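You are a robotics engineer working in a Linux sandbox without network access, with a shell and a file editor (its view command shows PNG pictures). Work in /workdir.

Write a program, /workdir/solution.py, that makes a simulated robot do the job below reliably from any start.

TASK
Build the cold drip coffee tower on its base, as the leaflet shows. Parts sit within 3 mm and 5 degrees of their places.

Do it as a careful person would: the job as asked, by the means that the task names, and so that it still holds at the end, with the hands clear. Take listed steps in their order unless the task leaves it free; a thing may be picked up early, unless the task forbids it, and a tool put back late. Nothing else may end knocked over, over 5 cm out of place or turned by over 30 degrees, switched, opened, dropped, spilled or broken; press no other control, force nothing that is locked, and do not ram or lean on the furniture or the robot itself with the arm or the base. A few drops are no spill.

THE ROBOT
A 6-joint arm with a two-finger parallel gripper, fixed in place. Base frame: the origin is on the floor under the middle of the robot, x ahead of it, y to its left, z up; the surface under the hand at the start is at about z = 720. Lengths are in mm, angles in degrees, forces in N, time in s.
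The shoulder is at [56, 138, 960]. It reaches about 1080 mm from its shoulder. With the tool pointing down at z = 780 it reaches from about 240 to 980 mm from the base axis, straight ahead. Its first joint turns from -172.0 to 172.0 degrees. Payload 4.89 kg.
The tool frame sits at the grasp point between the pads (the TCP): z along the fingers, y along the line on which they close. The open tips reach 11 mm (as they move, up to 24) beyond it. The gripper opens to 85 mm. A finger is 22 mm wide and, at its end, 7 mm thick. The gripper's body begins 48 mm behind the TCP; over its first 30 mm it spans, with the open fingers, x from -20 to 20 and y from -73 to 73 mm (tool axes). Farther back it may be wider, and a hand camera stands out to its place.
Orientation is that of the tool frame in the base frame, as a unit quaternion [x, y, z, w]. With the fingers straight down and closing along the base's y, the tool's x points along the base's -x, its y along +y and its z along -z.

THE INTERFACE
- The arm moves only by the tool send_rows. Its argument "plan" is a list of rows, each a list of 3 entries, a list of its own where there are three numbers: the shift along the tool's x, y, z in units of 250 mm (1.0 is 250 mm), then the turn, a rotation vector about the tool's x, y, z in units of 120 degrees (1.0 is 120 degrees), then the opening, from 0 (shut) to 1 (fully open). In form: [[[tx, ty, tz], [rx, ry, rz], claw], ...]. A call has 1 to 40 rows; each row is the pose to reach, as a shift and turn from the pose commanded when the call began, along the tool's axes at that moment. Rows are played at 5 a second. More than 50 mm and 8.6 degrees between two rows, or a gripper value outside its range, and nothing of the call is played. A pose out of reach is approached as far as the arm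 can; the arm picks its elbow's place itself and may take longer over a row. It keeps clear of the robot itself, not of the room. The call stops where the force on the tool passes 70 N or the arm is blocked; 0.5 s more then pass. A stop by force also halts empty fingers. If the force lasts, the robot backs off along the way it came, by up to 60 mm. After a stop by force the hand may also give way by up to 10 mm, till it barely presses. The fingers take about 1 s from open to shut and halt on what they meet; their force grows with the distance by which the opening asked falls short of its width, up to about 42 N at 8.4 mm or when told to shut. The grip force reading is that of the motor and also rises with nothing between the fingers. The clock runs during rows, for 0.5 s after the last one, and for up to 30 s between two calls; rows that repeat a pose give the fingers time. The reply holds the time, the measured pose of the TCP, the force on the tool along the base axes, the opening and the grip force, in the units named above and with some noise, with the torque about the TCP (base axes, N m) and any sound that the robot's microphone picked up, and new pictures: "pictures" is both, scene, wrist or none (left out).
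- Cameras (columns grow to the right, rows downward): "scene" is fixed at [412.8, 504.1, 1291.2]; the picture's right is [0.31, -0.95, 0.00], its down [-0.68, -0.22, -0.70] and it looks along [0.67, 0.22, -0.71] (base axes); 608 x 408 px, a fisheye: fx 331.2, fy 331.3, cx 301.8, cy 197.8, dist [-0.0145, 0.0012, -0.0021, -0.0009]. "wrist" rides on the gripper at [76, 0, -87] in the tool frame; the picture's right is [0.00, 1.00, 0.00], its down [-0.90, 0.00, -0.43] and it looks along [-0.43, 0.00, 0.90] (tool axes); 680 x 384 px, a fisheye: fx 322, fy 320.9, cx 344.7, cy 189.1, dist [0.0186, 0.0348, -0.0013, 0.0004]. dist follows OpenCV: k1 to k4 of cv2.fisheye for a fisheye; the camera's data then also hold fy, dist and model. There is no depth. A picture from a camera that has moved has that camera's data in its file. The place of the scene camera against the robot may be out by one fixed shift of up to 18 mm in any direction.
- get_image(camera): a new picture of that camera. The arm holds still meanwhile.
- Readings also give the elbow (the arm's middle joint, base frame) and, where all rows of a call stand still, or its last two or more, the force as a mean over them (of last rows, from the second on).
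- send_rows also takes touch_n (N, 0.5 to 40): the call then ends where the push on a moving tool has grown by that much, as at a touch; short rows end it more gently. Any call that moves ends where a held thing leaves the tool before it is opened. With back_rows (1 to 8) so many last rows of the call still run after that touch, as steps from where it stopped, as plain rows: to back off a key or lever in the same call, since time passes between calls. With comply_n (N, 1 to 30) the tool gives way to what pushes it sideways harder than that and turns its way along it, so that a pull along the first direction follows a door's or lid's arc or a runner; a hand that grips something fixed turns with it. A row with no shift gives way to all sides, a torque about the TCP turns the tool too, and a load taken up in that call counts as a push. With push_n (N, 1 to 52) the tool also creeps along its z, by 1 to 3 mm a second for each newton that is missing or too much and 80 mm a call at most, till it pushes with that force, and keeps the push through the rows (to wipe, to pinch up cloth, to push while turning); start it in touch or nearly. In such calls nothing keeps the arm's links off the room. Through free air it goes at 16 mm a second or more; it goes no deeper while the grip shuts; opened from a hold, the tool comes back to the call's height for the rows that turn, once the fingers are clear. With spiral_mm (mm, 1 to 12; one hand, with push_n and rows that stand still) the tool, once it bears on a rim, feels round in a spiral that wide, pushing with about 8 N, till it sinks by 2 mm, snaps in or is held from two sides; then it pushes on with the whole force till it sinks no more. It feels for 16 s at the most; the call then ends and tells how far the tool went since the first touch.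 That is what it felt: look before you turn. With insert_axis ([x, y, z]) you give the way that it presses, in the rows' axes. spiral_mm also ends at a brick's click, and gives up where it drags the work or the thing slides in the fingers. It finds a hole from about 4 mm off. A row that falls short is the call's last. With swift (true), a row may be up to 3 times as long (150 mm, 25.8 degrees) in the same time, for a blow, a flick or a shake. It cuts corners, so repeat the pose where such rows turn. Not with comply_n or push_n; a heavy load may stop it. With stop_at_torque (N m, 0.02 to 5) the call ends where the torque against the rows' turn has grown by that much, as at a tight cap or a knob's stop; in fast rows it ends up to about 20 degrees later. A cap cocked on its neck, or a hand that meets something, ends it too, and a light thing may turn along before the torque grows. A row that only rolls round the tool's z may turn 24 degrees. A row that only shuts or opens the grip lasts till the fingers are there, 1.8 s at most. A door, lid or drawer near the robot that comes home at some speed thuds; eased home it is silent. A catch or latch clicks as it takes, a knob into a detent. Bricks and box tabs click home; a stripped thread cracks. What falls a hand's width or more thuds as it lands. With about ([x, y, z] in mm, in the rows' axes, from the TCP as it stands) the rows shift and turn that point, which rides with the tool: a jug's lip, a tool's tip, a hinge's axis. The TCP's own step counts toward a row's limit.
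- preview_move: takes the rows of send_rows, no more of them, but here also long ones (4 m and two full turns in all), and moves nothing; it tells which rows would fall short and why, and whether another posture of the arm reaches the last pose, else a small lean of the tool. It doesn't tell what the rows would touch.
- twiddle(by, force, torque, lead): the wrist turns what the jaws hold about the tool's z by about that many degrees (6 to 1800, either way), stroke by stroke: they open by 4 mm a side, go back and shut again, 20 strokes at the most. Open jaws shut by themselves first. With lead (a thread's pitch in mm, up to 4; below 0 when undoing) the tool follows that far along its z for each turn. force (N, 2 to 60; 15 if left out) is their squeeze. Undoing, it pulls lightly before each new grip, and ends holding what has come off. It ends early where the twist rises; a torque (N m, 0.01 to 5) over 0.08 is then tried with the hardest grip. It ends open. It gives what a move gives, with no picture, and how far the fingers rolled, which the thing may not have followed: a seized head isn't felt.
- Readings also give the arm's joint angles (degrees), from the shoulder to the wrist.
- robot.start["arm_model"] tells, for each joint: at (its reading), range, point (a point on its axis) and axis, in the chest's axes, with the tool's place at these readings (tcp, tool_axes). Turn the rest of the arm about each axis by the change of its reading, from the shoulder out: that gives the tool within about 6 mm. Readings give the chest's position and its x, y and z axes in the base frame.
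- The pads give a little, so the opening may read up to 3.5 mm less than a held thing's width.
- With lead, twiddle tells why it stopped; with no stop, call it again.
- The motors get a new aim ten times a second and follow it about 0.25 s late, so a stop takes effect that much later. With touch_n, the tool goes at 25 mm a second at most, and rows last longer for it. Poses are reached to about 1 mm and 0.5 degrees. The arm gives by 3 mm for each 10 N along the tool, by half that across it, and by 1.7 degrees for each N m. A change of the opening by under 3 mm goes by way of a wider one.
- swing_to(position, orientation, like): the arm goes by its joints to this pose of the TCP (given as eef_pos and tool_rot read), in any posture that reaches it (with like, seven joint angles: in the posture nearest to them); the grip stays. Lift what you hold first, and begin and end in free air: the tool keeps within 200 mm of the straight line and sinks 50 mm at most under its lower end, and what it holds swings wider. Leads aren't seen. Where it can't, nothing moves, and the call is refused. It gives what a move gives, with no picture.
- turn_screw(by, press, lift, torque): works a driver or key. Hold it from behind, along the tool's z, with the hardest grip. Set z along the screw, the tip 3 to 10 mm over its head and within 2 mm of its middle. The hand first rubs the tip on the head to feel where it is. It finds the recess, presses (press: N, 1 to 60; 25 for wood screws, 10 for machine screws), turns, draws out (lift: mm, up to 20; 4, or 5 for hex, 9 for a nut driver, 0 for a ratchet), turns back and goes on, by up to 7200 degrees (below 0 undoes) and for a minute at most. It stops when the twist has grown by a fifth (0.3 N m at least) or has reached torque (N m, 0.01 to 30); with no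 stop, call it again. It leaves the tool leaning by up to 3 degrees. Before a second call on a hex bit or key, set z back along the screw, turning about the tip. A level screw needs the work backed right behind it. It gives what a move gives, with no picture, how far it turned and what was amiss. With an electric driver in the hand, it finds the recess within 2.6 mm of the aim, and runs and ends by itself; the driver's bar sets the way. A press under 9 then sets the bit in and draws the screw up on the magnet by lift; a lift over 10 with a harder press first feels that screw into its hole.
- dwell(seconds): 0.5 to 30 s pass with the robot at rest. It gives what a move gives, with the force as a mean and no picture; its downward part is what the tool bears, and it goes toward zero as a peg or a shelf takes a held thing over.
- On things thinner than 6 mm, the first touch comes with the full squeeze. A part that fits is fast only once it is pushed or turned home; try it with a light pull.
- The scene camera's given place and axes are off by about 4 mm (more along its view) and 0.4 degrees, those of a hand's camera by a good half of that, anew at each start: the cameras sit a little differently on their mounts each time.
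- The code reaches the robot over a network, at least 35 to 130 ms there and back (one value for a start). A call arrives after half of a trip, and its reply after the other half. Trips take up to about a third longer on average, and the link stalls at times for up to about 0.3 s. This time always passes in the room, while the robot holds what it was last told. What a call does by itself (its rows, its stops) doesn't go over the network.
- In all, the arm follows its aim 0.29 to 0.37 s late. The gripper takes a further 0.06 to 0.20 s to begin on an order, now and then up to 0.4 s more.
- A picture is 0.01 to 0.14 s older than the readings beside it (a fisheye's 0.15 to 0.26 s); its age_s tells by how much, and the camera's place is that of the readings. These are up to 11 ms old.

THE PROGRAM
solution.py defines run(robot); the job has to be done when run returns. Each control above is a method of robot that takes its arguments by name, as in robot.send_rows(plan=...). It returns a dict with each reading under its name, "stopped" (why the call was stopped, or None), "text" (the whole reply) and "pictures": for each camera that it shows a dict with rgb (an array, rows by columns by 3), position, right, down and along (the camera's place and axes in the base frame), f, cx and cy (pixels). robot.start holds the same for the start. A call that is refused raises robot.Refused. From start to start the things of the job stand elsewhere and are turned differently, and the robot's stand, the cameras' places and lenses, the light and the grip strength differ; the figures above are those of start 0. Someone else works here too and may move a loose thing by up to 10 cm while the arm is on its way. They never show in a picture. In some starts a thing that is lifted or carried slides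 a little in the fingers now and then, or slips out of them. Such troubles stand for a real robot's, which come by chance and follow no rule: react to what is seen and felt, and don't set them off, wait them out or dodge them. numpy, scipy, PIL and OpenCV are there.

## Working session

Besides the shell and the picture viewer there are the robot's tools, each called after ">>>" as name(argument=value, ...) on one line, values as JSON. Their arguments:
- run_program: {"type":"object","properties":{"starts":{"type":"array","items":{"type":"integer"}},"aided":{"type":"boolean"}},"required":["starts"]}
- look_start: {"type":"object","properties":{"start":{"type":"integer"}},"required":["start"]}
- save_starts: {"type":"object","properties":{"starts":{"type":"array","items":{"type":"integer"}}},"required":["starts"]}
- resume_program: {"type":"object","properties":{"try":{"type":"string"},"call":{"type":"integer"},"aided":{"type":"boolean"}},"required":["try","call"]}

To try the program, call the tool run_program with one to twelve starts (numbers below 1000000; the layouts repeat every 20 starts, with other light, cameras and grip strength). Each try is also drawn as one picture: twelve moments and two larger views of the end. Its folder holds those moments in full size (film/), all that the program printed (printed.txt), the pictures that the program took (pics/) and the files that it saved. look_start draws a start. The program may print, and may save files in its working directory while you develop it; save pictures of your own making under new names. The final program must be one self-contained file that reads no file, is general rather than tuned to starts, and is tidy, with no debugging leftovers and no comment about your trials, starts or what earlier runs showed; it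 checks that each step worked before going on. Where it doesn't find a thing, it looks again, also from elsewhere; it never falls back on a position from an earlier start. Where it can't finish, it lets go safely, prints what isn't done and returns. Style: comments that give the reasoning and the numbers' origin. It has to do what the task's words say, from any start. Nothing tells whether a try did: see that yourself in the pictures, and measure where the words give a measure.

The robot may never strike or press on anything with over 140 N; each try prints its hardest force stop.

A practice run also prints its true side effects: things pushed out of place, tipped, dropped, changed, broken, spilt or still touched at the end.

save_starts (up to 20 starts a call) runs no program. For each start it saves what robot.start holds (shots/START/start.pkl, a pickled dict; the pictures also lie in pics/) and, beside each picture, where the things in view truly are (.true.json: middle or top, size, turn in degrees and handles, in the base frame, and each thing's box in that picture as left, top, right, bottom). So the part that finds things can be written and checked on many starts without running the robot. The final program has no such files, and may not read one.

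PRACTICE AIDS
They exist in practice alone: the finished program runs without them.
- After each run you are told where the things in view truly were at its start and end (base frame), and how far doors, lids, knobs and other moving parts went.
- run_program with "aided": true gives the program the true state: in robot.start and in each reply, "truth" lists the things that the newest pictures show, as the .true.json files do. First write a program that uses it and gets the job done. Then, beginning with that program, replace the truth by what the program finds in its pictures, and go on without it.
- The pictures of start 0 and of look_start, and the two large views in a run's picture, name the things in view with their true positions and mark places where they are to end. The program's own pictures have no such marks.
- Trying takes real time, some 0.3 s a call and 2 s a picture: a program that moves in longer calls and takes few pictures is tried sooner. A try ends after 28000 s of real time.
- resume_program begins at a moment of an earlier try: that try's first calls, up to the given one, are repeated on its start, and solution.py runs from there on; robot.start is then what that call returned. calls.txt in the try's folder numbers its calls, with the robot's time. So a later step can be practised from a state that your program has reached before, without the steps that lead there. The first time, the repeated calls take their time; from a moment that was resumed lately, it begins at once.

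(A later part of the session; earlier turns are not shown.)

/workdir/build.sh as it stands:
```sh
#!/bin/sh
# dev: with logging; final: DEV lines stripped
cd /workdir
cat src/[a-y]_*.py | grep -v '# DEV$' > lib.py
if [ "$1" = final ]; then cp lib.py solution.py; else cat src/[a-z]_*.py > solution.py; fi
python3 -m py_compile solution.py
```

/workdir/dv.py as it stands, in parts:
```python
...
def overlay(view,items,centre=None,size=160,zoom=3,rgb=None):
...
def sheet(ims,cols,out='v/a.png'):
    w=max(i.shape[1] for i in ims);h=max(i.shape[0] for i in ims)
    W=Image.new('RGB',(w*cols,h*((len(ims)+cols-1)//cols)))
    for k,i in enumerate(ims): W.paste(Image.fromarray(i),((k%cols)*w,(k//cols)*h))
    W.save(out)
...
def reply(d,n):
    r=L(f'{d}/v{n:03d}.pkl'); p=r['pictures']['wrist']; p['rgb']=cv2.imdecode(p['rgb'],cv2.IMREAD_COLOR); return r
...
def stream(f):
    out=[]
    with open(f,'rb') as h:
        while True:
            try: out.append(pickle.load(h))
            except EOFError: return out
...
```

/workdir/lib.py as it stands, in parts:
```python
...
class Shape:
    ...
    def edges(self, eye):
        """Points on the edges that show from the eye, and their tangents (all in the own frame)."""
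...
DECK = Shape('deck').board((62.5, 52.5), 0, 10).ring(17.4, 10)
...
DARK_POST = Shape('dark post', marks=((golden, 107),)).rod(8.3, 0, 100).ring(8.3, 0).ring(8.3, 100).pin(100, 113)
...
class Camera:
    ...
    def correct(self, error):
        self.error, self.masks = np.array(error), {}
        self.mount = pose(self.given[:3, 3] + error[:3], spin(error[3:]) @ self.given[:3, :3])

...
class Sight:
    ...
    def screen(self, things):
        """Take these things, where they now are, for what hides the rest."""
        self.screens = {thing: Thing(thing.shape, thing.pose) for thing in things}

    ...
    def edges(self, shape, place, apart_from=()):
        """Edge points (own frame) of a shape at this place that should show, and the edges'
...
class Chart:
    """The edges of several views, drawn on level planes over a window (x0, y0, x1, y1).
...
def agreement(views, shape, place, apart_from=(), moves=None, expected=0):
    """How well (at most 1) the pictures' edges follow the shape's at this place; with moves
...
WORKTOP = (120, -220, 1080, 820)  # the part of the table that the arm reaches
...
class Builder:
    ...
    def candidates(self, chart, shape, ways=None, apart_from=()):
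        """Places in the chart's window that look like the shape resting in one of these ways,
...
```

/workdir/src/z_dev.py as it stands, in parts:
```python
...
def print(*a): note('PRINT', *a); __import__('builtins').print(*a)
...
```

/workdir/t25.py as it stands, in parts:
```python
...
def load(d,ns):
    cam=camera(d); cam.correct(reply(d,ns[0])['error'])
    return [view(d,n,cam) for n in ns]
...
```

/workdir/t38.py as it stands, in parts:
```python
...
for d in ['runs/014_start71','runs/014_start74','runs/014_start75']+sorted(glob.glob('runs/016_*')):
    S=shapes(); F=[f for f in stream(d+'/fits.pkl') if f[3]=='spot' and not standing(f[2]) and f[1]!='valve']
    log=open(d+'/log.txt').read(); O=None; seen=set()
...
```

```bash
cd /workdir; cat src/c_vision.py
```

```text
# ---------------------------------------------------------------- the wrist camera

def tip_reach(width):
    """How far the fingertips stand beyond the TCP (measured by touching the table)."""
    return np.interp(width, [0, 10, 25, 40, 55, 70, 85], [23.8, 24.2, 23.8, 22.5, 19.8, 16.1, 11.1])


def reading_pose(reply):
    return pose(reply['eef_pos'], Rotation.from_quat(reply['tool_rot']).as_matrix())


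def picture_pose(picture):
    axes = np.array([picture['right'], picture['down'], picture['along']], float).T
    return pose(picture['position'], Rotation.from_matrix(axes).as_matrix())


class Camera:
    """The wrist camera's lens, and its mount on the tool: as given, and as calibrated."""

    def __init__(self, start):
        picture = start['pictures']['wrist']
        self.focal = np.array([picture['f'], picture['fy']])
        self.centre = np.array([picture['cx'], picture['cy']])
        self.dist, self.size = picture['dist'], picture['rgb'].shape[:2]
        self.given = inverse(reading_pose(start)) @ picture_pose(picture)
        self.correct(np.zeros(6))

    def correct(self, error):
        self.error, self.masks = np.array(error), {}
        self.mount = pose(self.given[:3, 3] + error[:3], spin(error[3:]) @ self.given[:3, :3])

    def project(self, points, eye):
        """Pixels of points for the camera at the pose eye (OpenCV's fisheye model)."""
        q = (points - eye[:3, 3]) @ eye[:3, :3]
        side = np.hypot(q[..., 0], q[..., 1]) + 1e-9
        theta = np.minimum(np.arctan2(side, q[..., 2]), 1.4)  # far outside the picture already
        bent = theta * (1 + theta ** 2 * np.polyval(self.dist[::-1], theta ** 2))
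        return q[..., :2] * (bent / side)[..., None] * self.focal + self.centre

    def blank(self, mask, corners, eye):
        """Zero a mask where a convex solid with these corners shows, and 3 pixels round it."""
        between = (corners[:, None] + corners[None]).reshape(-1, 3) / 2  # the lens bends edges
        hull = cv2.convexHull(np.round(self.project(between, eye)).astype(np.int32))
        cv2.fillConvexPoly(mask, hull, 0)
        cv2.polylines(mask, [hull], True, 0, 7)

    def mask(self, width):
        """1 where the picture shows the room, 0 at its border, dark corners and the fingers."""
        width = round(width)
        if width not in self.masks:
            mask = np.zeros(self.size, np.float32)
            cv2.circle(mask, tuple(self.centre.astype(int).tolist()), int(1.12 * self.focal[0]), 1, -1)
            mask[:5] = mask[-5:] = mask[:, :5] = mask[:, -5:] = 0
            tip, pad = tip_reach(width), width / 2
            finger = [(11, pad, tip - 2), (11, pad + 7, tip - 2), (11, pad + 12, tip - 11),
                      (11, pad + 12, tip - 45), (11, pad, tip - 45)]
            knuckle = [(14, pad, tip - 39), (14, pad + 33, tip - 43), (18, 5, -68), (18, 76, -68)]
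            for side, section in product((1, -1), (finger, knuckle)):
                self.blank(mask, np.array([(x * s, y * side, z) for x, y, z in section for s in (1, -1)]), self.mount)
            self.masks[width] = mask
        return self.masks[width]


class Sight:
    """What the camera can see from a pose of the tool, past the fingers and the known things."""

    def __init__(self, camera, tool, width, things):
        self.camera, self.tool, self.free = camera, tool, camera.mask(width)
        self.screen(things)

    def screen(self, things):
        """Take these things, where they now are, for what hides the rest."""
        self.screens = {thing: Thing(thing.shape, thing.pose) for thing in things}

    @property
    def eye(self):
        return self.tool @ self.camera.mount

    def project(self, points):
        return self.camera.project(points, self.eye)

    def sees(self, points, apart_from=()):
        if len(points) == 0:
            return np.zeros(0, bool)
        free = sample(self.free, self.project(points)[None])[0] > 0.99
        for thing, screen in self.screens.items():
            if thing not in apart_from and free.any():
                free[free] = ~screen.hides(self.eye[:3, 3], points[free])
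        return free

    def edges(self, shape, place, apart_from=()):
        """Edge points (own frame) of a shape at this place that should show, and the edges'
        normals in the picture."""
        points, tangents = shape.edges(apply(inverse(place), self.eye[:3, 3]))
        showing = self.sees(apply(place, points), apart_from)
        points, tangents = points[showing], tangents[showing]
        along = unit(self.project(apply(place, points + 0.1 * tangents)) - self.project(apply(place, points)))
        return points, along[:, ::-1] * (1, -1)


class View(Sight):
    """A picture that was taken."""

    def __init__(self, camera, reply, things=()):
        picture = reply['pictures']['wrist']
        # The picture's axes carry one digit more than the tool's quaternion.
        tool = pose(reply['eef_pos'], picture_pose(picture)[:3, :3] @ camera.given[:3, :3].T)
        super().__init__(camera, tool, reply['width'], [t for t in things if not t.shape.clear])
        self.image = cv2.GaussianBlur(picture['rgb'].astype(np.float32), (0, 0), 0.7)
        directions = edge_directions(self.image, EDGE)
        self.directions = np.dstack([directions.real, directions.imag]).astype(np.float32)

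    def keep_news(self, earlier, things, table):
        """Ignore these things, and all that an earlier view from about here showed just so."""
        points = self.eye[:3, 3] * (1, 1, 0) + [(250, 0, table), (-125, 215, table), (-125, -215, table)]
        warp = cv2.getAffineTransform(*(view.project(points).astype(np.float32) for view in (earlier, self)))
        old, slack = cv2.warpAffine(earlier.image, warp, self.camera.size[::-1]), np.ones((5, 5))
        old *= np.median((self.image + 1) / (old + 1), (0, 1))  # the exposure follows the scene
        changed = np.maximum(self.image - cv2.dilate(old, slack), cv2.erode(old, slack) - self.image).max(2) > 6 * EDGE
        self.free = self.free * cv2.dilate(changed.astype(np.float32), np.ones((21, 21)))
        for thing in things:
            for corners in np.split(thing.hull(), len(thing.shape.solids)):
                self.camera.blank(self.free, corners, self.eye)


def sample(layer, pixels):
    pixels = pixels.astype(np.float32)
    return cv2.remap(layer, pixels[..., 0], pixels[..., 1], cv2.INTER_LINEAR)


# ---------------------------------------------------------------- finding shapes

EDGE = 2.5  # grey levels per pixel that count as half an edge; grain and wood stay below it


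def edge_directions(image, half_edge):
    """Each pixel's edge as strength * exp(2i * direction); the strength saturates at 1."""
    gx, gy = (cv2.Sobel(image, -1, a, 1 - a, scale=1 / 8) for a in (1, 0))
    xx, yy, xy = (gx * gx).mean(2), (gy * gy).mean(2), (gx * gy).mean(2)
    return (xx - yy + 2j * xy) / (xx + yy + half_edge ** 2)


class Chart:
    """The edges of several views, drawn on level planes over a window (x0, y0, x1, y1).
    Edges that truly lie at a plane's height fall on each other there; all others scatter."""

    def __init__(self, views, window, step, rim):
        self.views, self.window, self.step, self.spectra, self.shares = views, window, step, {}, {}
        sizes = [cv2.getOptimalDFTSize(int((window[k + 2] - window[k] + 2 * rim) / step)) for k in (0, 1)]
        self.xs, self.ys = (window[k] - rim + step * np.arange(sizes[k]) for k in (0, 1))

    def drawn(self, z):
        """For each view: its picture on the plane, the cells' weights, and its pixels per cell."""
        # The mapping is smooth, so every fourth cell is projected and the rest filled in.
        coarse = np.stack(np.meshgrid(self.xs[::4], self.ys[::4], z), -1)[:, :, 0]
        cells = np.meshgrid(*(np.arange(len(v), dtype=np.float32) / 4 for v in (self.xs, self.ys)))
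        for view in self.views:
            distance = np.linalg.norm(coarse - view.eye[:3, 3], axis=-1, keepdims=True)
            layers = np.dstack([view.project(coarse), view.camera.focal[0] / distance]).astype(np.float32)
            layers = cv2.remap(layers, *cells, cv2.INTER_LINEAR, borderMode=cv2.BORDER_REPLICATE)
            pixels, per_mm = layers[..., :2], layers[..., 2]
            weight = cv2.erode(sample(view.free, pixels), np.ones((3, 3))) * np.minimum(per_mm, 1) ** 2
            yield sample(view.image, pixels), weight, per_mm * self.step

    def blend(self, z, feature):
        """The views' weighted mean of a feature; one distant view alone is weak evidence."""
        total, seen = 0, 0.4
        for image, weight, scale in self.drawn(z):
            total, seen = total + weight * feature(image, scale), seen + weight
        return total / seen

    def spectrum(self, z):
        if z not in self.spectra:
            self.spectra[z] = fft2(self.blend(z, lambda image, scale: edge_directions(image, EDGE * np.minimum(scale, 1.5))))
        return self.spectra[z]

    def share(self, colour, z):
        """How much of a colour the views show on the plane nearest to this height."""
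        z = 2 * round(z / 2)
        if (colour, z) not in self.shares:
            self.shares[colour, z] = self.blend(z, lambda image, _: colour(image))
        return self.shares[colour, z]

    def marked(self, shape, place):
        """How well (at most 1) the colours agree with the marks of a shape at this place."""
        marks = [(colour, *apply(place, z * UP)) for colour, z in shape.marks]
        return np.prod([self.share(colour, z)[np.abs(self.ys - y).argmin(), np.abs(self.xs - x).argmin()]
                        for colour, x, y, z in marks])

    def matches(self, shape, rest, yaws, count):
        """The best places, 25 mm apart or more, for a shape that rests in the pose `rest`
        but for a level shift and a turn by one of the yaws."""
        points, tangents = shape.edges(apply(inverse(rest), rest[:3, 3] + 5000 * UP))
        points, tangents = apply(rest, points), tangents @ rest[:3, :3].T
        level = np.abs(tangents[:, 2]) < 0.7
        points, tangents = points[level], tangents[level]
        heights = np.round(points[:, 2] / 3) * 3  # near heights share a plane
        marks = [(apply(rest, z * UP), colour) for colour, z in shape.marks]
        size = len(self.ys), len(self.xs)
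        best, best_yaw = np.full(size, -1, np.float32), np.zeros(size)
        for yaw in yaws:
            cells = (points @ turn('z', yaw).T)[:, :2] / self.step
            phase = -np.exp(2j * np.radians(heading(tangents.T) + yaw))
            total = 0
            for z in np.unique(heights):
                kernel, here = np.zeros(size, np.complex64), heights == z
                for corner in ((0, 0), (0, 1), (1, 0), (1, 1)):
                    cell = np.floor(cells[here]).astype(int) + corner
                    np.add.at(kernel, (cell[:, 1], cell[:, 0]), (1 - np.abs(cells[here] - cell)).prod(1) * phase[here])
                total = total + self.spectrum(z) * np.conj(fft2(kernel))
            score = ifft2(total).real
            for at, colour in marks:
                cell = np.round((turn('z', yaw) @ at)[1::-1] / self.step).astype(int)
                score *= np.roll(self.share(colour, at[2]), -cell, (0, 1))
            best_yaw[score > best] = yaw
            best = np.maximum(best, score)
        x, y = np.meshgrid(self.xs, self.ys)
        best[(x < self.window[0]) | (y < self.window[1]) | (x > self.window[2]) | (y > self.window[3])] = 0
        places = []
        while len(places) < count and best.max() > 0:
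            k = np.unravel_index(best.argmax(), size)
            places.append(pose((x[k], y[k], 0), turn('z', best_yaw[k])) @ rest)
            best[np.hypot(x - x[k], y - y[k]) < 25] = 0
        return places


def nudged(place, change, frame):
    """A pose after a shift and a turn (six numbers) along and about the axes of a frame."""
    return frame @ pose(change[:3], spin(change[3:])) @ inverse(frame) @ place


def edge_pixels(view, pixels, normals, reach):
    """Follow each normal to the nearest clear edge within reach (pixels).
    Gives the offsets along the normals, and which of them found one."""
    steps = np.arange(-reach - 1, reach + 1.01, 0.25)
    profile = sample(view.image, pixels[:, None] + steps[:, None] * normals[:, None])
    slope = np.sqrt(((profile[:, 4:] - profile[:, :-4]) ** 2).mean(2))
    before, here, after, steps = slope[:, :-4], slope[:, 2:-2], slope[:, 4:], steps[4:-4]
    peak = (here >= slope[:, 1:-3]) & (here >= slope[:, 3:-1]) & (here > EDGE)
    merit = peak * here / (here + 4 * EDGE) * np.exp(-0.5 * (steps / reach) ** 2)
    pick = np.arange(len(pixels)), merit.argmax(1)
    bend = np.minimum(before[pick] - 2 * here[pick] + after[pick], -1e-3)
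    return steps[pick[1]] + 0.25 * np.clip((before[pick] - after[pick]) / bend, -1, 1), peak[pick]


def sightings(views, shape, place, reach, apart_from):
    """For each view: the edge points that were found, their pixels and normals."""
    found = []
    for view in views:
        points, normals = view.edges(shape, place, apart_from)
        if len(points):
            pixels = view.project(apply(place, points))
            offsets, clear = edge_pixels(view, pixels, normals, reach)
            found.append((view, points[clear], (pixels + offsets[:, None] * normals)[clear], normals[clear]))
    return found


def misfit(found, place):
    """How far, in pixels, the found edges lie from those of the shape at this place."""
    return np.concatenate([np.zeros(0)] + [((view.project(apply(place, points)) - pixels) * normals).sum(1)
                                           for view, points, pixels, normals in found])


def settle(misfits, x, reach, worth):
    """Gauss-Newton steps on x, which counts in units of its prior spread; outliers fade out.
    Neighbouring points share their errors, so all weigh as `worth` points good to 0.3 pixels."""
    for _ in range(3):
        error = misfits(x)
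        slopes = np.array([misfits(x + d) - error for d in 1e-3 * np.eye(len(x))]) / 1e-3
        weighted = slopes * worth / max(len(error), worth) / 0.3 ** 2 / (1 + (error / (0.3 * reach)) ** 2)
        x = x - np.linalg.solve(weighted @ slopes.T + np.eye(len(x)), weighted @ error + x)
    return x


def refine(views, shape, place, spread, frame=None, start=None, apart_from=()):
    """Pull a pose onto the edges, beginning at the change `start` (as in nudged). spread says
    how far the pose may be out, along and about the axes of the frame, by default its own."""
    frame = place if frame is None else frame
    free = np.flatnonzero(spread)
    scale = np.diag(spread)[free]

    def fitted(x):
        # Light and background shift an outline by some 0.2 mm in or out; that is no sign of depth.
        swell = 1 + x[-1] * 0.2 / shape.girth()
        return nudged(place, x[:-1] @ scale, frame) @ np.diag([swell, swell, 1, 1])

    x = np.append(np.zeros(len(free)) if start is None else start[free] / np.take(spread, free), 0)
    for reach in (3, 2, 1.5):
        found = sightings(views, shape, nudged(place, x[:-1] @ scale, frame), reach, apart_from)
        x = settle(lambda x: misfit(found, fitted(x)), x, reach, 40)
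    return nudged(place, x[:-1] @ scale, frame)


def agreement(views, shape, place, apart_from=(), moves=None, expected=0):
    """How well (at most 1) the pictures' edges follow the shape's at this place; with moves
    (base frame), after each of these instead, and with some slack for a coarse grid.
    If fewer points than expected show, the missing ones count as not found."""
    places = place[None] if moves is None else moves @ place
    total, count = np.zeros(len(places)), 0
    for view in views:
        points, normals = view.edges(shape, place, apart_from)
        if len(points):
            pixels = view.project(points @ places[:, :3, :3].transpose(0, 2, 1) + places[:, None, :3, 3])
            field = view.directions if moves is None else cv2.GaussianBlur(view.directions, (0, 0), 1.2)
            seen, wanted = sample(field, pixels), (normals[:, 0] + 1j * normals[:, 1]) ** 2
            total += seen[..., 0] @ wanted.real + seen[..., 1] @ wanted.imag
            count += len(points)
    total /= max(count, expected) + 10  # a few points in sight prove little
    return total[0] if moves is None else total


def search(views, shape, place, grid, frame=None, apart_from=()):
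    """The best change (as in nudged) on a grid, which maps some of the six to (from, to, step)."""
    frame = place if frame is None else frame
    axes = [np.arange(grid[k][0], grid[k][1] + 1e-6, grid[k][2]) if k in grid else [0] for k in range(6)]
    changes = np.stack(np.meshgrid(*axes, indexing='ij'), -1).reshape(-1, 6)
    moves = np.tile(np.eye(4), (len(changes), 1, 1))
    moves[:, :3, :3], moves[:, :3, 3] = spin(changes[:, 3:]), changes[:, :3]
    return changes[agreement(views, shape, place, apart_from, frame @ moves @ inverse(frame)).argmax()]


def follow(views, thing, place, frame, small, large, grid):
    """Fit a thing that is most likely within the small spread of this place, but may have
    been shifted by the large one. Gives the agreement and the pose."""
    start = search(views, thing.shape, place, grid, frame, [thing])
    fits = [refine(views, thing.shape, place, small, frame, None, [thing]),
            refine(views, thing.shape, place, large, frame, start, [thing])]
    # A shift must not win merely by hiding the edges that fit worst.
    expected = sum(len(view.edges(thing.shape, fits[0], [thing])[0]) for view in views)
    kept, moved = (agreement(views, thing.shape, fit, [thing], None, expected) for fit in fits)
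    note_follow(views, thing, place, frame, fits, kept, moved)  # DEV
    return (moved, fits[1]) if moved > kept + 0.08 else (kept, fits[0])


def calibrate(camera, views, things):
    """Correct the camera's mount so that level things of known height agree in all the views."""
    def places(x):
        camera.correct(x[:6] * (3, 3, 4, 0.3, 0.3, 0.3))  # the mount's spread, as specified
        return [t.pose @ pose((5 * dx, 5 * dy, 0), turn('z', 3 * yaw))
                for t, (dx, dy, yaw) in zip(things, x[6:].reshape(-1, 3))]

    def alone(view, thing):
        grid = {0: (-15, 15, 1), 1: (-15, 15, 1), 2: (-6, 6, 3)}
        start = search([view], thing.shape, thing.pose, grid, None, [thing])
        place = refine([view], thing.shape, thing.pose, (5, 5, 4, 0, 0, 1), None, start, [thing])
        return sightings([view], thing.shape, place, 2, [thing])

    # At first two views may disagree by 12 mm, so each finds the edges by a fit of its own.
    x = np.zeros(6 + 3 * len(things))
    camera.correct(x[:6])
    found = [[entry for view in views for entry in alone(view, thing)] for thing in things]
    for reach in (40, 15, 6, 3, 2, 1.5):
        if reach <= 3:
            found = [sightings(views, t.shape, place, reach, [t]) for t, place in zip(things, places(x))]
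        x = settle(lambda x: np.concatenate([*map(misfit, found, places(x))]), x, reach, 400)
    for thing, place in zip(things, places(x)):
        thing.pose = place
```

```bash
cd /workdir; cat src/d_arm.py; cat t25.py t28.py | head -60; cat lg.sh inject.sh
```

```text
# ---------------------------------------------------------------- the arm

# Link lengths from robot.start["arm_model"]: upper arm, forearm, the wrist's offset to the
# left of the arm's plane, the wrist's middle link, and from the last joint to the TCP.
UPPER_ARM, FOREARM, OFFSET, WRIST, HAND = 425, 392, 134, 100, 242
LINK_RADIUS = 48  # the wrist's housings measure about 42; the rest is margin
MAST = (-260, -55)  # from the shoulder: where preview_move finds the robot's body behind the elbow


def hand_spheres(width):
    """The hand as spheres (x, y, z, radius) in the tool frame; the fingers as bare points."""
    tip, pad = tip_reach(width), width / 2
    half = [(x, pad + out, tip - back, 0) for x in (-11, 0, 11)
            for out, back in ((0, 0), (7, 0), (0, 13), (11.5, 13), (11.5, 26), (11.5, 40))]
    half += [(x, pad + 19, tip - 55, 14) for x in (-5, 5)]
    half += [(0, 22, -70, 22), (0, 38 + width / 5, -70, 22)]
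    middle = [(0, 0, -70, 22), (0, 0, -112, 46), (0, 0, -155, 48), (45, 0, -110, 28), (78, 0, -102, 32)]
    return np.array(half + [(x, -y, z, r) for x, y, z, r in half] + middle)


class Arm:
    """Moves the hand, and tells where it has room to."""

    def __init__(self, robot):
        self.robot, self.reply = robot, robot.start
        self.aim = self.tool  # the pose last commanded, from which rows count
        self.opening = 85
        self.shoulder = np.add(robot.start['chest position'], robot.start['arm_model']['point'][0])

    @property
    def tool(self):
        return reading_pose(self.reply)

    @property
    def width(self):
        return self.reply['width']

    def plane(self, tool):
        """Heading of the arm's plane for this pose of the tool."""
        out = apply(tool, (0, 0, -HAND)) - self.shoulder
        return heading(out) - np.degrees(np.arcsin(OFFSET / max(np.hypot(*out[:2]), OFFSET)))

    def links(self, tool):
        """Points along wrist and forearm in the start's posture; None where that can't reach."""
        wrist, left = apply(tool, (0, 0, -HAND)), turn('z', self.plane(tool))[:, 1]
        back = np.cross(left, tool[:3, 2])
        bend = wrist + WRIST * unit(back)
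        span = bend - OFFSET * left - self.shoulder
        length = np.linalg.norm(span)
        # Keep off the stretched and the folded elbow, the wrist's singularity and the roll's stop.
        if (not 190 < length < UPPER_ARM + FOREARM - 8 or np.linalg.norm(back) < 0.35
                or np.hypot(*(wrist - self.shoulder)[:2]) < 230 or angle_between(back, tool[:3, 0]) > 166):
            return None
        along = (UPPER_ARM ** 2 - FOREARM ** 2 + length ** 2) / (2 * length)
        elbow = along * unit(span) + np.sqrt(UPPER_ARM ** 2 - along ** 2) * np.cross(unit(span), left)
        if np.linalg.norm((elbow + OFFSET * left)[:2] - MAST) < 118:
            return None
        joints = [apply(tool, (0, 0, 45 - HAND)), wrist, bend, self.shoulder + span, self.shoulder + elbow]
        return np.vstack([np.linspace(a, b, n) for a, b, n in zip(joints, joints[1:], (2, 3, 4, 9))])

    def room(self, tools, width, things, table, load=None):
        """The least gap to the things over these poses; load: points (tool frame) of what is held.
        The fingers' height over the table is the caller's care."""
        hand, spheres = hand_spheres(width), []
        if load is not None:
            hand = np.vstack([hand, np.c_[load, np.zeros(len(load))]])
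        for tool in tools:
            links = self.links(tool)
            if links is None:
                return -np.inf
            spheres += [np.c_[apply(tool, hand[:, :3]), hand[:, 3]], np.c_[links, np.full(len(links), LINK_RADIUS)]]
        centres, radii = np.split(np.vstack(spheres), [3], 1)
        gaps = [(centres[:, 2:] - radii - table)[radii > 0]]
        gaps += [thing.distance(centres) - radii[:, 0] for thing in things]
        return min(gap.min() for gap in gaps)

    def stance(self, tool):
        """A pose as distance, bearing and height from the shoulder, heading of the arm's plane,
        and the wrist's three turns from straight down; the last of these is the roll."""
        out, plane = tool[:3, 3] - self.shoulder, self.plane(tool)
        wrist = Rotation.from_matrix(turn('z', -plane) @ tool[:3, :3] @ down(0))
        return np.r_[np.hypot(*out[:2]), heading(out), out[2], plane, wrist.as_euler('YXZ', degrees=True)]

    def path(self, poses, step):
        """Poses along legs that are each eased in and out. The stance changes evenly, so the
        hand goes round the robot's body, and never through the roll's stop."""
        def unfold(stances):
            bearing = np.radians(stances[:, 1])
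            places = np.c_[stances[:, 0] * np.cos(bearing), stances[:, 0] * np.sin(bearing), stances[:, 2]]
            return places + self.shoulder, (Rotation.from_euler('z', stances[:, 3:4], degrees=True)
                                            * Rotation.from_euler('YXZ', stances[:, 4:], degrees=True)
                                            * Rotation.from_matrix(down(0)))

        result, stances = [], [self.stance(p) for p in poses]
        for a, b in zip(stances, stances[1:]):
            places, axes = unfold(np.linspace(a, b, 11))
            tenth = max(np.linalg.norm(np.diff(places, axis=0), axis=1).max() / step,
                        np.degrees((axes[:-1].inv() * axes[1:]).magnitude().max()) / 8.3)  # 8.6 are allowed
            t = np.linspace(0, 1, int(15 * tenth) + 2)[1:]  # easing makes the middle 1.5 times as fast
            places, axes = unfold(a + np.outer(t * t * (3 - 2 * t), b - a))
            result += map(pose, places, axes.as_matrix())
        return result

    def rows(self, poses):
        rows, last = [], np.zeros(3)
        for change in inverse(self.aim) @ poses:
            vector = rotvec(change)
            # Past half a turn, the rotation vector has to go on the way it came.
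            last = min(vector, vector - 360 * unit(vector), key=lambda v: np.linalg.norm(v - last))
            rows.append([(change[:3, 3] / 250).tolist(), (last / 120).tolist(), min(self.opening / 85, 1.0)])
        return rows

    def reaches(self, poses):
        """Whether the robot itself finds the way through these poses within its reach."""
        way = self.path([self.aim, *poses], 48)
        rows = self.rows(way[::-(len(way) // 40 + 1)][::-1])
        return 'every row is in reach' in self.robot.preview_move(plan=rows)['text']

    def send(self, poses, **options):
        self.reply = self.robot.send_rows(plan=self.rows(poses), **options)
        self.aim = self.tool if self.reply['stopped'] else poses[-1]
        return not self.reply['stopped']

    def play(self, poses):
        """Send poses in calls of 40 rows and less than half a turn; False if one was stopped."""
        while poses:
            turned = [np.linalg.norm(rotvec(inverse(self.aim) @ p)) > 160 for p in poses[:40]]
            count = turned.index(True) if any(turned) else len(turned)
            if not self.send(poses[:count]):
                return False
            poses = poses[count:]
        return True

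    def move(self, *poses, step=48):
        """Go through these poses. False if the arm was stopped or the last one isn't reached."""
        for _ in range(3):
            if not self.play(self.path([self.aim, *poses], step)):
                return False
            if self.error() > 2.5:
                self.send([self.aim])  # it may not have come to rest yet
            if self.error() < 3:
                # Each move lands up to 1 mm off at random, so a small miss is only partly believed.
                miss = inverse(self.aim) @ self.tool
                self.aim = self.aim @ pose(miss[:3, 3] / 2, spin(rotvec(miss) / 3))
                return True
            note('MISS', self.error())  # DEV
            self.aim, poses = self.tool, poses[-1:]
        return False

    def error(self):
        """How far the tool is from its aim; a degree counts as 2 mm."""
        miss = inverse(self.aim) @ self.tool
        return max(np.linalg.norm(miss[:3, 3]), 2 * np.linalg.norm(rotvec(miss)))

    def feel(self, goal, force=3, step=4):
        """Go toward the goal in short steps; True if something stopped the tool on the way."""
        start, way = self.aim, inverse(self.aim) @ goal
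        length = np.linalg.norm(way[:3, 3])

        def at(share):
            return start @ pose(way[:3, 3] * share, spin(rotvec(way) * share))

        count = min(int(length / step) + 1, 40)
        if self.send([at((k + 1) / count) for k in range(count)], touch_n=force):
            return False
        # After a touch the commanded pose lies on the line, as far along as the tool got.
        self.aim = at((inverse(start) @ self.tool)[:3, 3] @ way[:3, 3] / length ** 2)
        return True

    def grip(self, opening):
        self.opening = opening
        self.send([self.aim] * 2)

    def picture(self):
        """A picture with the arm at rest: it is older than the readings that go with it."""
        for _ in range(3):
            before = self.tool
            self.send([self.aim], pictures='wrist')
            if np.linalg.norm(self.tool[:3, 3] - before[:3, 3]) < 1:
                break
        return self.reply
from dv import *
from lib import *
import lib
def load(d,ns):
    cam=camera(d); cam.correct(reply(d,ns[0])['error'])
    return [view(d,n,cam) for n in ns]
def sides(views,shape,place,apart_from=()):
    total,count=np.zeros(4),np.zeros(4)
    for v in views:
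        points,normals=v.edges(shape,place,apart_from)
        if not len(points): continue
        pixels=v.project(apply(place,points))
        foot,middle=v.project(apply(place,[(0,0,0),shape.middle()]))
        n=normals@(1,1j); n*=np.sign(((pixels-middle)*normals).sum(1))
        side=np.round(np.angle(n/((middle-foot)@(1,1j)+1e-9))/(np.pi/2)).astype(int)%4
        seen=sample(v.directions,pixels[None])[0]@(1,1j)
        np.add.at(total,side,(seen*np.conj(n**2)).real); np.add.at(count,side,1)
    return total/(count+3)
def cands(V,shape,ways,window,step=1.5):
    chart=Chart(V,window,step,90); out=[]
    for rest in ways:
        yaws=turns(shape,rest)
        for place in chart.matches(shape,rest,yaws,8):
            spread=(2,2,0,0,2*(not standing(rest)),3*(len(yaws)>1))
            place=refine(V,shape,place,spread,footing(shape,place))
            out.append((agreement(V,shape,place),sides(V,shape,place),place))
    return out
if __name__=='__main__':
  tilted=lambda: centred(RESERVOIR,pose((720+16.5*np.sin(np.radians(41)))*UP,turn('y',41)))
  for d,ns,c,shape in (('runs/014_start74',[105,106],(910,269),RESERVOIR),('runs/014_start74',[107,108],(910,269),RESERVOIR),('runs/014_start74',[109,110],(750,410),RESERVOIR),('runs/014_start71',[105,106],(546,106),RESERVOIR),('runs/014_start75',[96,97],(430,680),DARK_POST)):
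    V=load(d,ns); t=time.time()
    ways=rests(shape,720)+([tilted()] if shape is RESERVOIR else [])
    out=cands(V,shape,ways,(c[0]-200,c[1]-200,c[0]+200,c[1]+200))
    print(d,ns,round(time.time()-t))
    for key in (lambda e:-e[0],lambda e:-e[1].min()):
        for s,sd,p in sorted(out,key=key)[:4]: print('  %.2f'%s,sd,apply(p,shape.middle()).round(),round(angle_between(p[:3,2],UP)))
        print()
from t25 import *
def builder(d,n,name):
    r=reply(d,n); b=object.__new__(Builder); S=shapes(); th=[Thing(S[a],p) for a,p in r['things']]
    b.table=[t for t in th if t.shape is BASE][0].pose[2,3]
    b.fixtures,b.loose,b.built=th,[],[]
    b.socket,b.rack,b.rails=th[:3]
    return b
def show(b,shape,found,k=5):
    for s,p in found[:k]: print('  %.2f'%s,apply(p,shape.middle()).round(),'tilt',round(angle_between(p[:3,2],UP)),'yaw',round(heading(p[:3,2])),'taken' if b.taken(shape,p) else '')
if __name__=='__main__':
  for d,ns,c,shape in (('runs/014_start74',[107,108],(910,269),RESERVOIR),('runs/014_start74',[107],(910,269),RESERVOIR),('runs/014_start74',[109,110],(750,410),RESERVOIR),('runs/014_start71',[105,106],(546,106),RESERVOIR),('runs/014_start75',[96,97],(430,680),DARK_POST),('runs/014_start75',[85,86],(600,540),DARK_POST)):
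    V=load(d,ns); t=time.time(); b=builder(d,ns[0],shape.name)
    found=b.candidates(Chart(V,(c[0]-90,c[1]-90,c[0]+90,c[1]+90),1.25,90),shape,rests(shape,b.table))
    print(d,ns,round(time.time()-t)); show(b,shape,found)
  ims=[]
  for d,n0,shape in (('runs/014_start71',113,RESERVOIR),('runs/014_start75',89,DARK_POST)):
    V=load(d,range(n0,n0+7)); O=[view(d,n,V[0].camera) for n in range(1,8)]; b=builder(d,n0,''); t=time.time()
    for v,o in zip(V,O):
        v.keep_news(o,[t for t in b.things() if t.shape not in (RACK,LEAFLETS)],b.table); ims.append(cv2.resize((v.image*(0.3+0.7*v.free[...,None])).astype(np.uint8),None,fx=.5,fy=.5,interpolation=cv2.INTER_AREA))
    found=b.candidates(Chart(V,WORKTOP,2.5,90),shape,rests(shape,b.table))
    print(d,round(time.time()-t)); show(b,shape,found,8)
  sheet(ims,4)
#!/bin/sh
# lg.sh run_dir [pattern]
grep -E "${2:-.}" runs/$1/log.txt | sed -E 's/ +/ /g; s/\[ /[/g; s/ \]/]/g; s/([0-9])\.([] ,])/\1\2/g; s/-0([] ,])/0\1/g; s/ tilt 0$//' | cut -c1-${3:-170}
#!/bin/sh
./build.sh; sed -i "s/^#INJECT/INJECT = $1/" solution.py; python3 -m py_compile solution.py
```

```bash
cd /workdir; ./build.sh; cat > t43.py <<'E'
from t28 import *
import glob,sys
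for d in sys.argv[1:]:
    V=load(d,range(1,8)); b=object.__new__(Builder); b.table=720.; cam=V[0].camera
    last=max(int(f.split('/')[-1][1:4]) for f in glob.glob(d+'/v*.npz')) if 0 else 20
    err=reply(d,20)['error']
    for v in V: v.screen([])
    out=[]
    t=time.time()
    for depth in (0,-4,4,-8,8):
        cam.correct(np.array((0,0,depth,0,0,0.)))
        chart=Chart(V,WORKTOP,2,130)
        f=b.candidates(chart,DECK)
        out.append('%d:'%depth+'/'.join('%d'%(100*s) for s,p in f[:3]))
    print(d[5:],np.round(err,1),' '.join(out),round(time.time()-t),flush=True)
E
ls runs | tail -40 | tr '\n' ' '; timeout 550 python3 t43.py runs/017_start8[2-7]
```

```text
010_start48 011_start0 012_start50 012_start51 012_start53 012_start57 013_start60 013_start61 013_start62 013_start63 013_start64 013_start65 013_start66 013_start67 014_start68 014_start69 014_start70 014_start71 014_start72 014_start73 014_start74 014_start75 015_start76 015_start77 015_start78 015_start79 015_start80 015_start81 016_start76 016_start77 016_start78 016_start79 016_start80 016_start81 017_start82 017_start83 017_start84 017_start85 017_start86 017_start87 017_start82 [ 0.4  2.9 -2.3 -0.2 -0.  -0.1] 0:68/66/29 -4:72/67/27 4:48/39/28 -8:50/41/29 8:28/28/28 11
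017_start83 [-0.5 -0.5 -0.1 -0.1 -0.1 -0.1] 0:89/86/29 -4:62/60/26 4:75/67/26 -8:38/34/29 8:41/34/27 10
017_start84 [ 2.9  2.  -2.3 -0.1  0.  -0.2] 0:61/59/30 -4:84/81/28 4:35/31/30 -8:64/63/26 8:30/28/22 10
017_start85 [0. 0. 0. 0. 0. 0.] 0:33/32/31 -4:53/52/29 4:29/28/26 -8:83/77/28 8:27/25/24 10
017_start86 [-3.8  0.2  3.8 -0.  -0.2  0. ] 0:51/51/26 -4:38/36/28 4:77/75/24 -8:28/28/28 8:80/77/29 10
017_start87 [-2.6 -0.6 -1.5 -0.1 -0.1 -0.1] 0:85/84/32 -4:61/59/30 4:66/62/31 -8:31/30/30 8:31/30/29 10
```

```bash
cd /workdir; grep -h ' table ' runs/01[3-7]*/log.txt | awk '{print $4}' | sort -n | tr '\n' ' '; echo; for s in 82 84; do echo == $s; ./lg.sh 017_start$s 'INJ|SETBACK|spot|guesses|FAILED|take ' 150 | tail -22; done
```

```text
-0.60 -0.60 -0.60 -0.60 -0.50 -0.50 -0.50 -0.50 -0.50 -0.50 -0.50 -0.50 -0.50 -0.50 -0.40 -0.40 -0.40 -0.40 -0.40 -0.40 -0.40 -0.40 -0.40 -0.40 -0.40 -0.40 -0.30 -0.30 -0.30 -0.20 -0.20 -0.20 -0.20 
== 82
[907 v205] SETBACK dark post it is not where it was
[917 v208] guesses None [(0.47, [418.0, 384.0, 733.0]), (0.47, [414.0, 383.0, 733.0]), (0.46, [414.0, 383.0, 733.0])] TRUE [419.0, 385.0, 733.0] tilt 
[927 v211] spot dark post 0.50 [393.6 434.7 738.3] tilt 96.74 ERR [-0.1 -0.4 -1.3] tilt 96
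[927 v211] take dark post [393.6 434.7 738.3] yaw,pitch [-63.2 -20] open 25 room 6.60
[931 v212] spot dark post 0.13 [389.2 446.3 746.2] tilt 100.00 ERR [-8.6 9.9 3.4] tilt 96
[931 v212] SETBACK dark post it is not where it was
[941 v215] guesses None [(0.52, [418.0, 384.0, 733.0]), (0.5, [418.0, 384.0, 733.0]), (0.47, [413.0, 383.0, 730.0])] TRUE [419.0, 385.0, 733.0] tilt 9
[951 v218] spot dark post 0.52 [393.7 434.8 738.4] tilt 96.76 ERR [0 -0.2 -1.3] tilt 96
[951 v218] take dark post [393.7 434.8 738.4] yaw,pitch [-63.1 -20] open 25 room 6.41
[955 v219] spot dark post 0.16 [384.4 445.3 738.7] tilt 95.78 ERR [-9.4 10 0] tilt 96
[955 v219] SETBACK dark post it is not where it was
[965 v222] guesses None [(0.48, [414.0, 383.0, 732.0]), (0.48, [414.0, 383.0, 732.0]), (0.39, [488.0, 426.0, 744.0])] TRUE [419.0, 385.0, 733.0] tilt 
[975 v225] spot dark post 0.50 [393.7 434.5 738.9] tilt 97.02 ERR [0.1 -0.4 -1] tilt 96
[975 v225] take dark post [393.7 434.5 738.9] yaw,pitch [-63 -20] open 25 room 6.62
[979 v226] spot dark post 0.15 [391.7 422.5 736.7] tilt 96.87 ERR [0.5 -11.2 -3.1] tilt 96
[979 v226] SETBACK dark post it is not where it was
[989 v229] guesses None [(0.54, [418.0, 384.0, 733.0]), (0.53, [418.0, 384.0, 733.0]), (0.51, [418.0, 385.0, 731.0])] TRUE [419.0, 385.0, 733.0] tilt 
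[999 v232] spot dark post 0.53 [393.4 435.3 737.1] tilt 95.50 ERR [-0.2 0.1 -1.3] tilt 96
[999 v232] take dark post [393.4 435.3 737.1] yaw,pitch [-63.2 -20] open 25 room 6.27
[1003 v233] spot dark post 0.13 [393.4 426.8 743] tilt 99.92 ERR [-0.3 -7.8 0.3] tilt 96
[1003 v233] SETBACK dark post it is not where it was
[1004 v233] FAILED the dark post could not be fitted TRUE [419.0, 385.0, 733.0] tilt 96 yaw 42.0 [418.0, 384.0, 769.0] tilt 96 yaw 43.0 [321.0, 294.0,
== 84
[983 v247] spot dark post 0.60 [352.2 391.5 738.8] tilt 97.03 ERR [0.2 -0.7 2.8] tilt 90
[983 v247] take dark post [352.2 391.5 738.8] yaw,pitch [-43 -20] open 33 room 18.71
[986 v248] spot dark post 0.44 [419.5 329.1 735.7] tilt 95.34 ERR [-14.8 13.3 1.4] tilt 90
[986 v248] take dark post [419.5 329.1 735.7] yaw,pitch [-42.8 20] open 33 room 29.34
[989 v249] spot dark post 0.48 [352.4 391.7 738.7] tilt 95.91 ERR [0.5 -0.7 3.9] tilt 90
[989 v249] SETBACK dark post it is not seen clearly
[999 v252] guesses None [(0.65, [393.0, 353.0, 729.0]), (0.59, [393.0, 353.0, 729.0]), (0.59, [393.0, 353.0, 730.0])] TRUE [393.0, 354.0, 729.0] tilt 
[1009 v255] spot dark post 0.65 [351.6 392 729.5] tilt 90.82 ERR [0 -0.4 -0.3] tilt 90
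[1009 v255] take dark post [351.6 392 729.5] yaw,pitch [-42.9 -35] open 33 room 12.71
[1013 v256] spot dark post 0.20 [326.8 398.7 736.8] tilt 94.87 ERR [-17.4 16.6 3] tilt 90
[1013 v256] SETBACK dark post it is not where it was
[1023 v259] guesses None [(0.65, [393.0, 353.0, 729.0]), (0.63, [393.0, 353.0, 729.0]), (0.63, [393.0, 353.0, 728.0])] TRUE [393.0, 354.0, 729.0] tilt
[1033 v262] spot dark post 0.64 [351.5 391.8 729.6] tilt 90.85 ERR [-0.1 -0.7 -0.3] tilt 90
[1033 v262] take dark post [351.5 391.8 729.6] yaw,pitch [-42.9 -35] open 33 room 12.67
[1037 v263] spot dark post 0.26 [358.4 386.6 724.1] tilt 89.03 ERR [6.2 -6.5 -4] tilt 90
[1037 v263] SETBACK dark post it is not where it was
[1047 v266] guesses None [(0.62, [393.0, 353.0, 729.0]), (0.62, [393.0, 353.0, 728.0]), (0.62, [393.0, 353.0, 729.0])] TRUE [393.0, 354.0, 729.0] tilt
[1057 v269] spot dark post 0.64 [351.9 391.8 729.2] tilt 90.51 ERR [0.3 -0.6 -0.3] tilt 90
[1057 v269] take dark post [351.9 391.8 729.2] yaw,pitch [-42.9 -35] open 33 room 12.96
[1061 v270] spot dark post 0.35 [355.6 388.8 729.7] tilt 91.93 ERR [3.7 -4 -1.2] tilt 90
[1061 v270] SETBACK dark post it is not where it was
[1062 v270] FAILED the dark post could not be fitted TRUE [393.0, 354.0, 729.0] tilt 90 yaw -133.0
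```

```bash
cd /workdir; cat src/z_dev.py; cat dv.py
```

```text
# ---- development only
import pickle, time, traceback
np.set_printoptions(suppress=True, precision=1, linewidth=250)
STATE = {'n': 0, 'calls': 0, 'robot': None, 't': 0, 'truth': []}
def fmt(a):
    if isinstance(a, (float, np.floating)): return f'{a:.2f}'
    return str(a)
def note(*a):
    with open('log.txt', 'a') as f: f.write(f"[{STATE['calls']} v{STATE['n']}] " + ' '.join(map(fmt, a)) + '\n')
def ypr(tool):
    yaw = heading(tool[:3, 1]) - 90
    return np.array([wrap(yaw), rotvec(down(yaw).T @ tool[:3, :3])[1]])
def delta(a, b, frame):
    m = inverse(frame) @ b @ inverse(a) @ frame
    return np.r_[m[:3, 3], rotvec(m)]
def true_of(self, thing, place):
    key = {'base': 'tower base', 'deck': 'holed deck', 'reservoir': 'water reservoir', 'valve': 'drip valve', 'lid': 'walnut lid', 'rack': 'peg board'}.get(thing.shape.name, thing.shape.name)
    c = apply(place, thing.shape.middle())
    T = [t for t in STATE['truth'] if t['name'] == key]
    if not T: return ''
    t = min(T, key=lambda t: np.linalg.norm(c - t['centre']))
    return f"ERR {c - t['centre']} tilt {t['tilt']}"
def truth_now(thing):
    key = {'base': 'tower base', 'deck': 'holed deck', 'reservoir': 'water reservoir', 'valve': 'drip valve', 'lid': 'walnut lid'}.get(thing.shape.name, thing.shape.name)
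    b = STATE['builder']; others = [t.middle() for t in b.things(thing) if t.shape is thing.shape]
    return 'TRUE ' + ' '.join(f"{t['centre']} tilt {t['tilt']} yaw {t['yaw']}" for t in STATE['seen'] if t['name'] == key and all(np.linalg.norm(o - t['centre']) > 8 for o in others))[:110]
def keep(view, thing, place, tag):
    with open('fits.pkl', 'ab') as f: pickle.dump((view.n, thing.shape.name, place, tag), f)
def note_follow(views, thing, place, frame, fits, kept, moved):
    STATE['follow'] = f"k{kept:.2f} m{moved:.2f}" + (f" {delta(place, fits[1], frame)}" if moved > kept + 0.04 else '')
    if moved > kept + 0.04: note('  follow', thing.shape.name, STATE['follow'], 'kept', delta(place, fits[0], frame))
def note_fit(self, views, thing, place, score):
    note(' fit', thing.shape.name, len(views), score, 'moved', place[:3, 3] - thing.pose[:3, 3], rotvec(place @ inverse(thing.pose)), true_of(self, thing, place))
    keep(views[-1], thing, place, 'fit')
def save_view(self, view, reply):
    STATE['n'] += 1; view.n = STATE['n']
    if reply.get('truth') is not None:
        STATE['truth'] = reply['truth']; STATE['builder'] = self
        STATE['seen'] = reply['truth'] + [t for t in STATE.get('seen', []) if all(t['name'] != u['name'] or np.linalg.norm(np.subtract(t['centre'], u['centre'])) > 3 for u in reply['truth'])]
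    r = dict(reply); p = dict(r['pictures']['wrist']); p['rgb'] = cv2.imencode('.png', p['rgb'])[1]; r['pictures'] = {'wrist': p}
    r['error'] = self.camera.error; r['things'] = [(t.shape.name, t.pose) for t in self.things()]; r['call'] = STATE['calls']
    r['held'] = None if self.held is None else (self.held.shape.name, self.hold)
    pickle.dump(r, open(f"v{STATE['n']:03d}.pkl", 'wb'))
class Spy:
    def __init__(s, robot): s.r = robot; s.start = robot.start; s.Refused = robot.Refused
    def send_rows(s, **k):
        b = STATE.get('builder'); drop = STATE.get('drop')
        if drop is not None and b.held is not None and STATE['takes'] > STATE['skip'] and len(k['plan']) > 2 and 'touch_n' not in k:
            if drop < len(k['plan']):
                rows = k['plan'][:drop + 2]
                for row in rows[drop:]: row[2] = min((b.width + 14) / 85, 1)
                s.r.send_rows(plan=rows); STATE['calls'] += 2; STATE['drop'] = None; STATE['seen'] = []
                r = s.r.send_rows(plan=[[[0, 0, 0], [0, 0, 0], rows[-1][2]]] * 2)
                note('INJECT', b.held.shape.name, np.array(r['eef_pos']), r['width']); r['stopped'] = 'test drop'
                return r
            STATE['drop'] -= len(k['plan'])
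        r = s.r.send_rows(**k); STATE['calls'] += 1
        if r['stopped'] and 'as much as was asked' not in r['stopped']: note('STOP', r['stopped'])
        if 'sound' in r['text'] or 'heard' in r['text'] or 'thud' in r['text'] or 'click' in r['text']: note('SOUND', [l for l in r['text'].split('\n') if 'sound' in l or 'heard' in l or 'thud' in l or 'click' in l])
        with open('moves.pkl', 'ab') as f: pickle.dump((k, {a: b for a, b in r.items() if a not in ('pictures', 'truth')}), f)
        return r
    def preview_move(s, **k):
        r = s.r.preview_move(**k); STATE['calls'] += 1
        if 'every row is in reach' not in r['text']: note('PREVIEW', r['text'][:300].replace('\n', ' | '))
        return r
    def __getattr__(s, n): return getattr(s.r, n)
SHAPES = {v.name: v for v in list(globals().values()) if isinstance(v, Shape)}
RESUME = None
INJECT = None
#INJECT
#RESUME
real_fit = Builder.fit
def dev_fit(self, shape, seat):
    k = STATE['step'] = STATE.get('step', -1) + 1
    if RESUME and k < RESUME['step']: return self.built[k + 1]
    st = dict(step=k, call=STATE['calls'], table=self.table, error=self.camera.error, aim=self.arm.aim, opening=self.arm.opening, start=STATE['start'],
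              **{n: [(t.shape.name, t.pose) for t in getattr(self, n)] for n in ('fixtures', 'loose', 'built')})
    pickle.dump(st, open(f'state{k:02d}.pkl', 'wb')); note('STEP', k, shape.name, 't', self.arm.reply['t'])
    if INJECT:
        rng = np.random.default_rng(int(abs(self.base.pose[0, 3]) * 1000) + k)
        STATE['drop'] = None if rng.random() > INJECT.get(shape.name, 0) else int(rng.integers(3, 6) if rng.random() < (0.3 if shape in POSTS else 0.6) else rng.integers(7, 11))
        STATE['takes'], STATE['skip'] = 0, int(shape is VALVE and rng.random() < 0.7)
        try: return real_fit(self, shape, seat)
        except Stuck as e:
            note('FAILED', e, truth_now(STATE['part'])); STATE['drop'] = None
            raise
    return real_fit(self, shape, seat)
real_take = Builder.take
def dev_take(self, part, seat):
    STATE['takes'] = STATE.get('takes', 0) + 1
    return real_take(self, part, seat)
Builder.take = dev_take
real_next = Builder.next_part
def dev_next(self, shape):
    STATE['part'] = real_next(self, shape); return STATE['part']
Builder.next_part = dev_next
Builder.fit = dev_fit
if RESUME:
    def dev_stock(self):
        self.table, self.arm.aim, self.arm.opening = RESUME['table'], RESUME['aim'], RESUME['opening']; self.camera.correct(RESUME['error'])
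        for n in ('fixtures', 'loose', 'built'): setattr(self, n, [Thing(SHAPES[a], b) for a, b in RESUME[n]])
        self.base, self.socket, self.rack, self.rails = self.built[0], *self.fixtures[:3]
        STATE['calls'] = RESUME['call']
    Builder.take_stock = dev_stock
real_run = run
def print(*a): note('PRINT', *a); __import__('builtins').print(*a)
def run(robot):
    t0 = time.process_time(); spy = Spy(robot)
    if RESUME:
        st = dict(RESUME['start']); st['pictures'] = {'wrist': dict(st['pictures']['wrist'], rgb=np.zeros((384, 680, 3), np.uint8))}
        real_init = Builder.__init__
        def dev_init(self, r):
            r.start = st; real_init(self, r); self.arm.reply = robot.start
        Builder.__init__ = dev_init
        STATE['start'] = RESUME['start']
    else:
        st = robot.start
        STATE['start'] = {k: st[k] for k in ('eef_pos', 'tool_rot', 'width', 'chest position', 'arm_model')}
        STATE['start']['pictures'] = {'wrist': {k: v for k, v in st['pictures']['wrist'].items() if k != 'rgb'}}
    try: real_run(spy)
    except Exception:
        note(traceback.format_exc()); print(traceback.format_exc()[-700:])
    note('END cpu', time.process_time() - t0)
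# dev helpers
import pickle,glob,time,sys,cv2,numpy as np
from PIL import Image
np.set_printoptions(suppress=True,precision=2,linewidth=200)
L=lambda f:pickle.load(open(f,'rb'))
def overlay(view,items,centre=None,size=160,zoom=3,rgb=None):
    from lib import apply
    im=np.clip(view.image if rgb is None else rgb,0,255).astype(np.uint8)
    pts=[view.project(apply(p,view.edges(s,p,a)[0])) for s,p,a in items]
    if centre is None:
        allp=np.vstack(pts); centre=(allp.min(0)+allp.max(0))/2 if len(allp) else np.array([340,190])
    M=np.array([[zoom,0,size*zoom/2-centre[0]*zoom],[0,zoom,size*zoom/2-centre[1]*zoom]],float)
    out=cv2.warpAffine(im,M,(int(size*zoom),int(size*zoom)),flags=cv2.INTER_CUBIC)
    for P,col in zip(pts,[(0,255,0),(255,0,255),(0,255,255),(255,0,0)]*5):
        for u in P: cv2.circle(out,tuple(np.round((M[:,:2]@u+M[:,2])*8).astype(int)),7,col,-1,cv2.LINE_AA,3)
    return out
def sheet(ims,cols,out='v/a.png'):
    w=max(i.shape[1] for i in ims);h=max(i.shape[0] for i in ims)
    W=Image.new('RGB',(w*cols,h*((len(ims)+cols-1)//cols)))
    for k,i in enumerate(ims): W.paste(Image.fromarray(i),((k%cols)*w,(k//cols)*h))
    W.save(out)
def label(im,t):
    cv2.putText(im,t,(4,16),0,0.5,(0,0,0),3); cv2.putText(im,t,(4,16),0,0.5,(255,255,255),1); return im
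def shapes():
    import lib
    return {v.name:v for v in vars(lib).values() if isinstance(v,lib.Shape)}
def reply(d,n):
    r=L(f'{d}/v{n:03d}.pkl'); p=r['pictures']['wrist']; p['rgb']=cv2.imdecode(p['rgb'],cv2.IMREAD_COLOR); return r
def camera(d):
    import lib
    return lib.Camera(reply(d,1))
def view(d,n,cam,things=True):
    import lib
    r=reply(d,n); S=shapes()
    th=[lib.Thing(S[a],b) for a,b in r['things']] if things else []
    v=lib.View(cam,r,th); v.r=r; v.th=th; v.n=n; return v
def stream(f):
    out=[]
    with open(f,'rb') as h:
        while True:
            try: out.append(pickle.load(h))
            except EOFError: return out
def own(v,name,place):
    c=[t for t in v.th if t.shape.name==name]
    return [min(c,key=lambda t:np.linalg.norm(t.pose[:3,3]-place[:3,3]))] if c else []
```

```bash
cd /workdir; cat > t44.py <<'E'
from t28 import *
ims=[]
for d,n in (('runs/017_start82',212),('runs/017_start84',256),('runs/017_start84',248),('runs/017_start84',249)):
    V=load(d,[n]); v=V[0]
    fits=[f for f in stream(d+'/fits.pkl') if f[0]<n and f[3]=='spot']
    place=[f for f in fits if f[0] in (211,255,247)][-1][2]
    o=own(v,'dark post',place)
    print(d,n,agreement(V,DARK_POST,place,o),len(v.edges(DARK_POST,place,o)[0]))
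    ims.append(overlay(v,[(DARK_POST,place,o)],size=300,zoom=1.6))
sheet(ims,4)
E
python3 t44.py
```

```text
runs/017_start82 212 0.5057016034260812 71
runs/017_start84 256 0.6351179147389056 52
runs/017_start84 248 0.4321826495812803 72
runs/017_start84 249 0.5942864215819411 80
```

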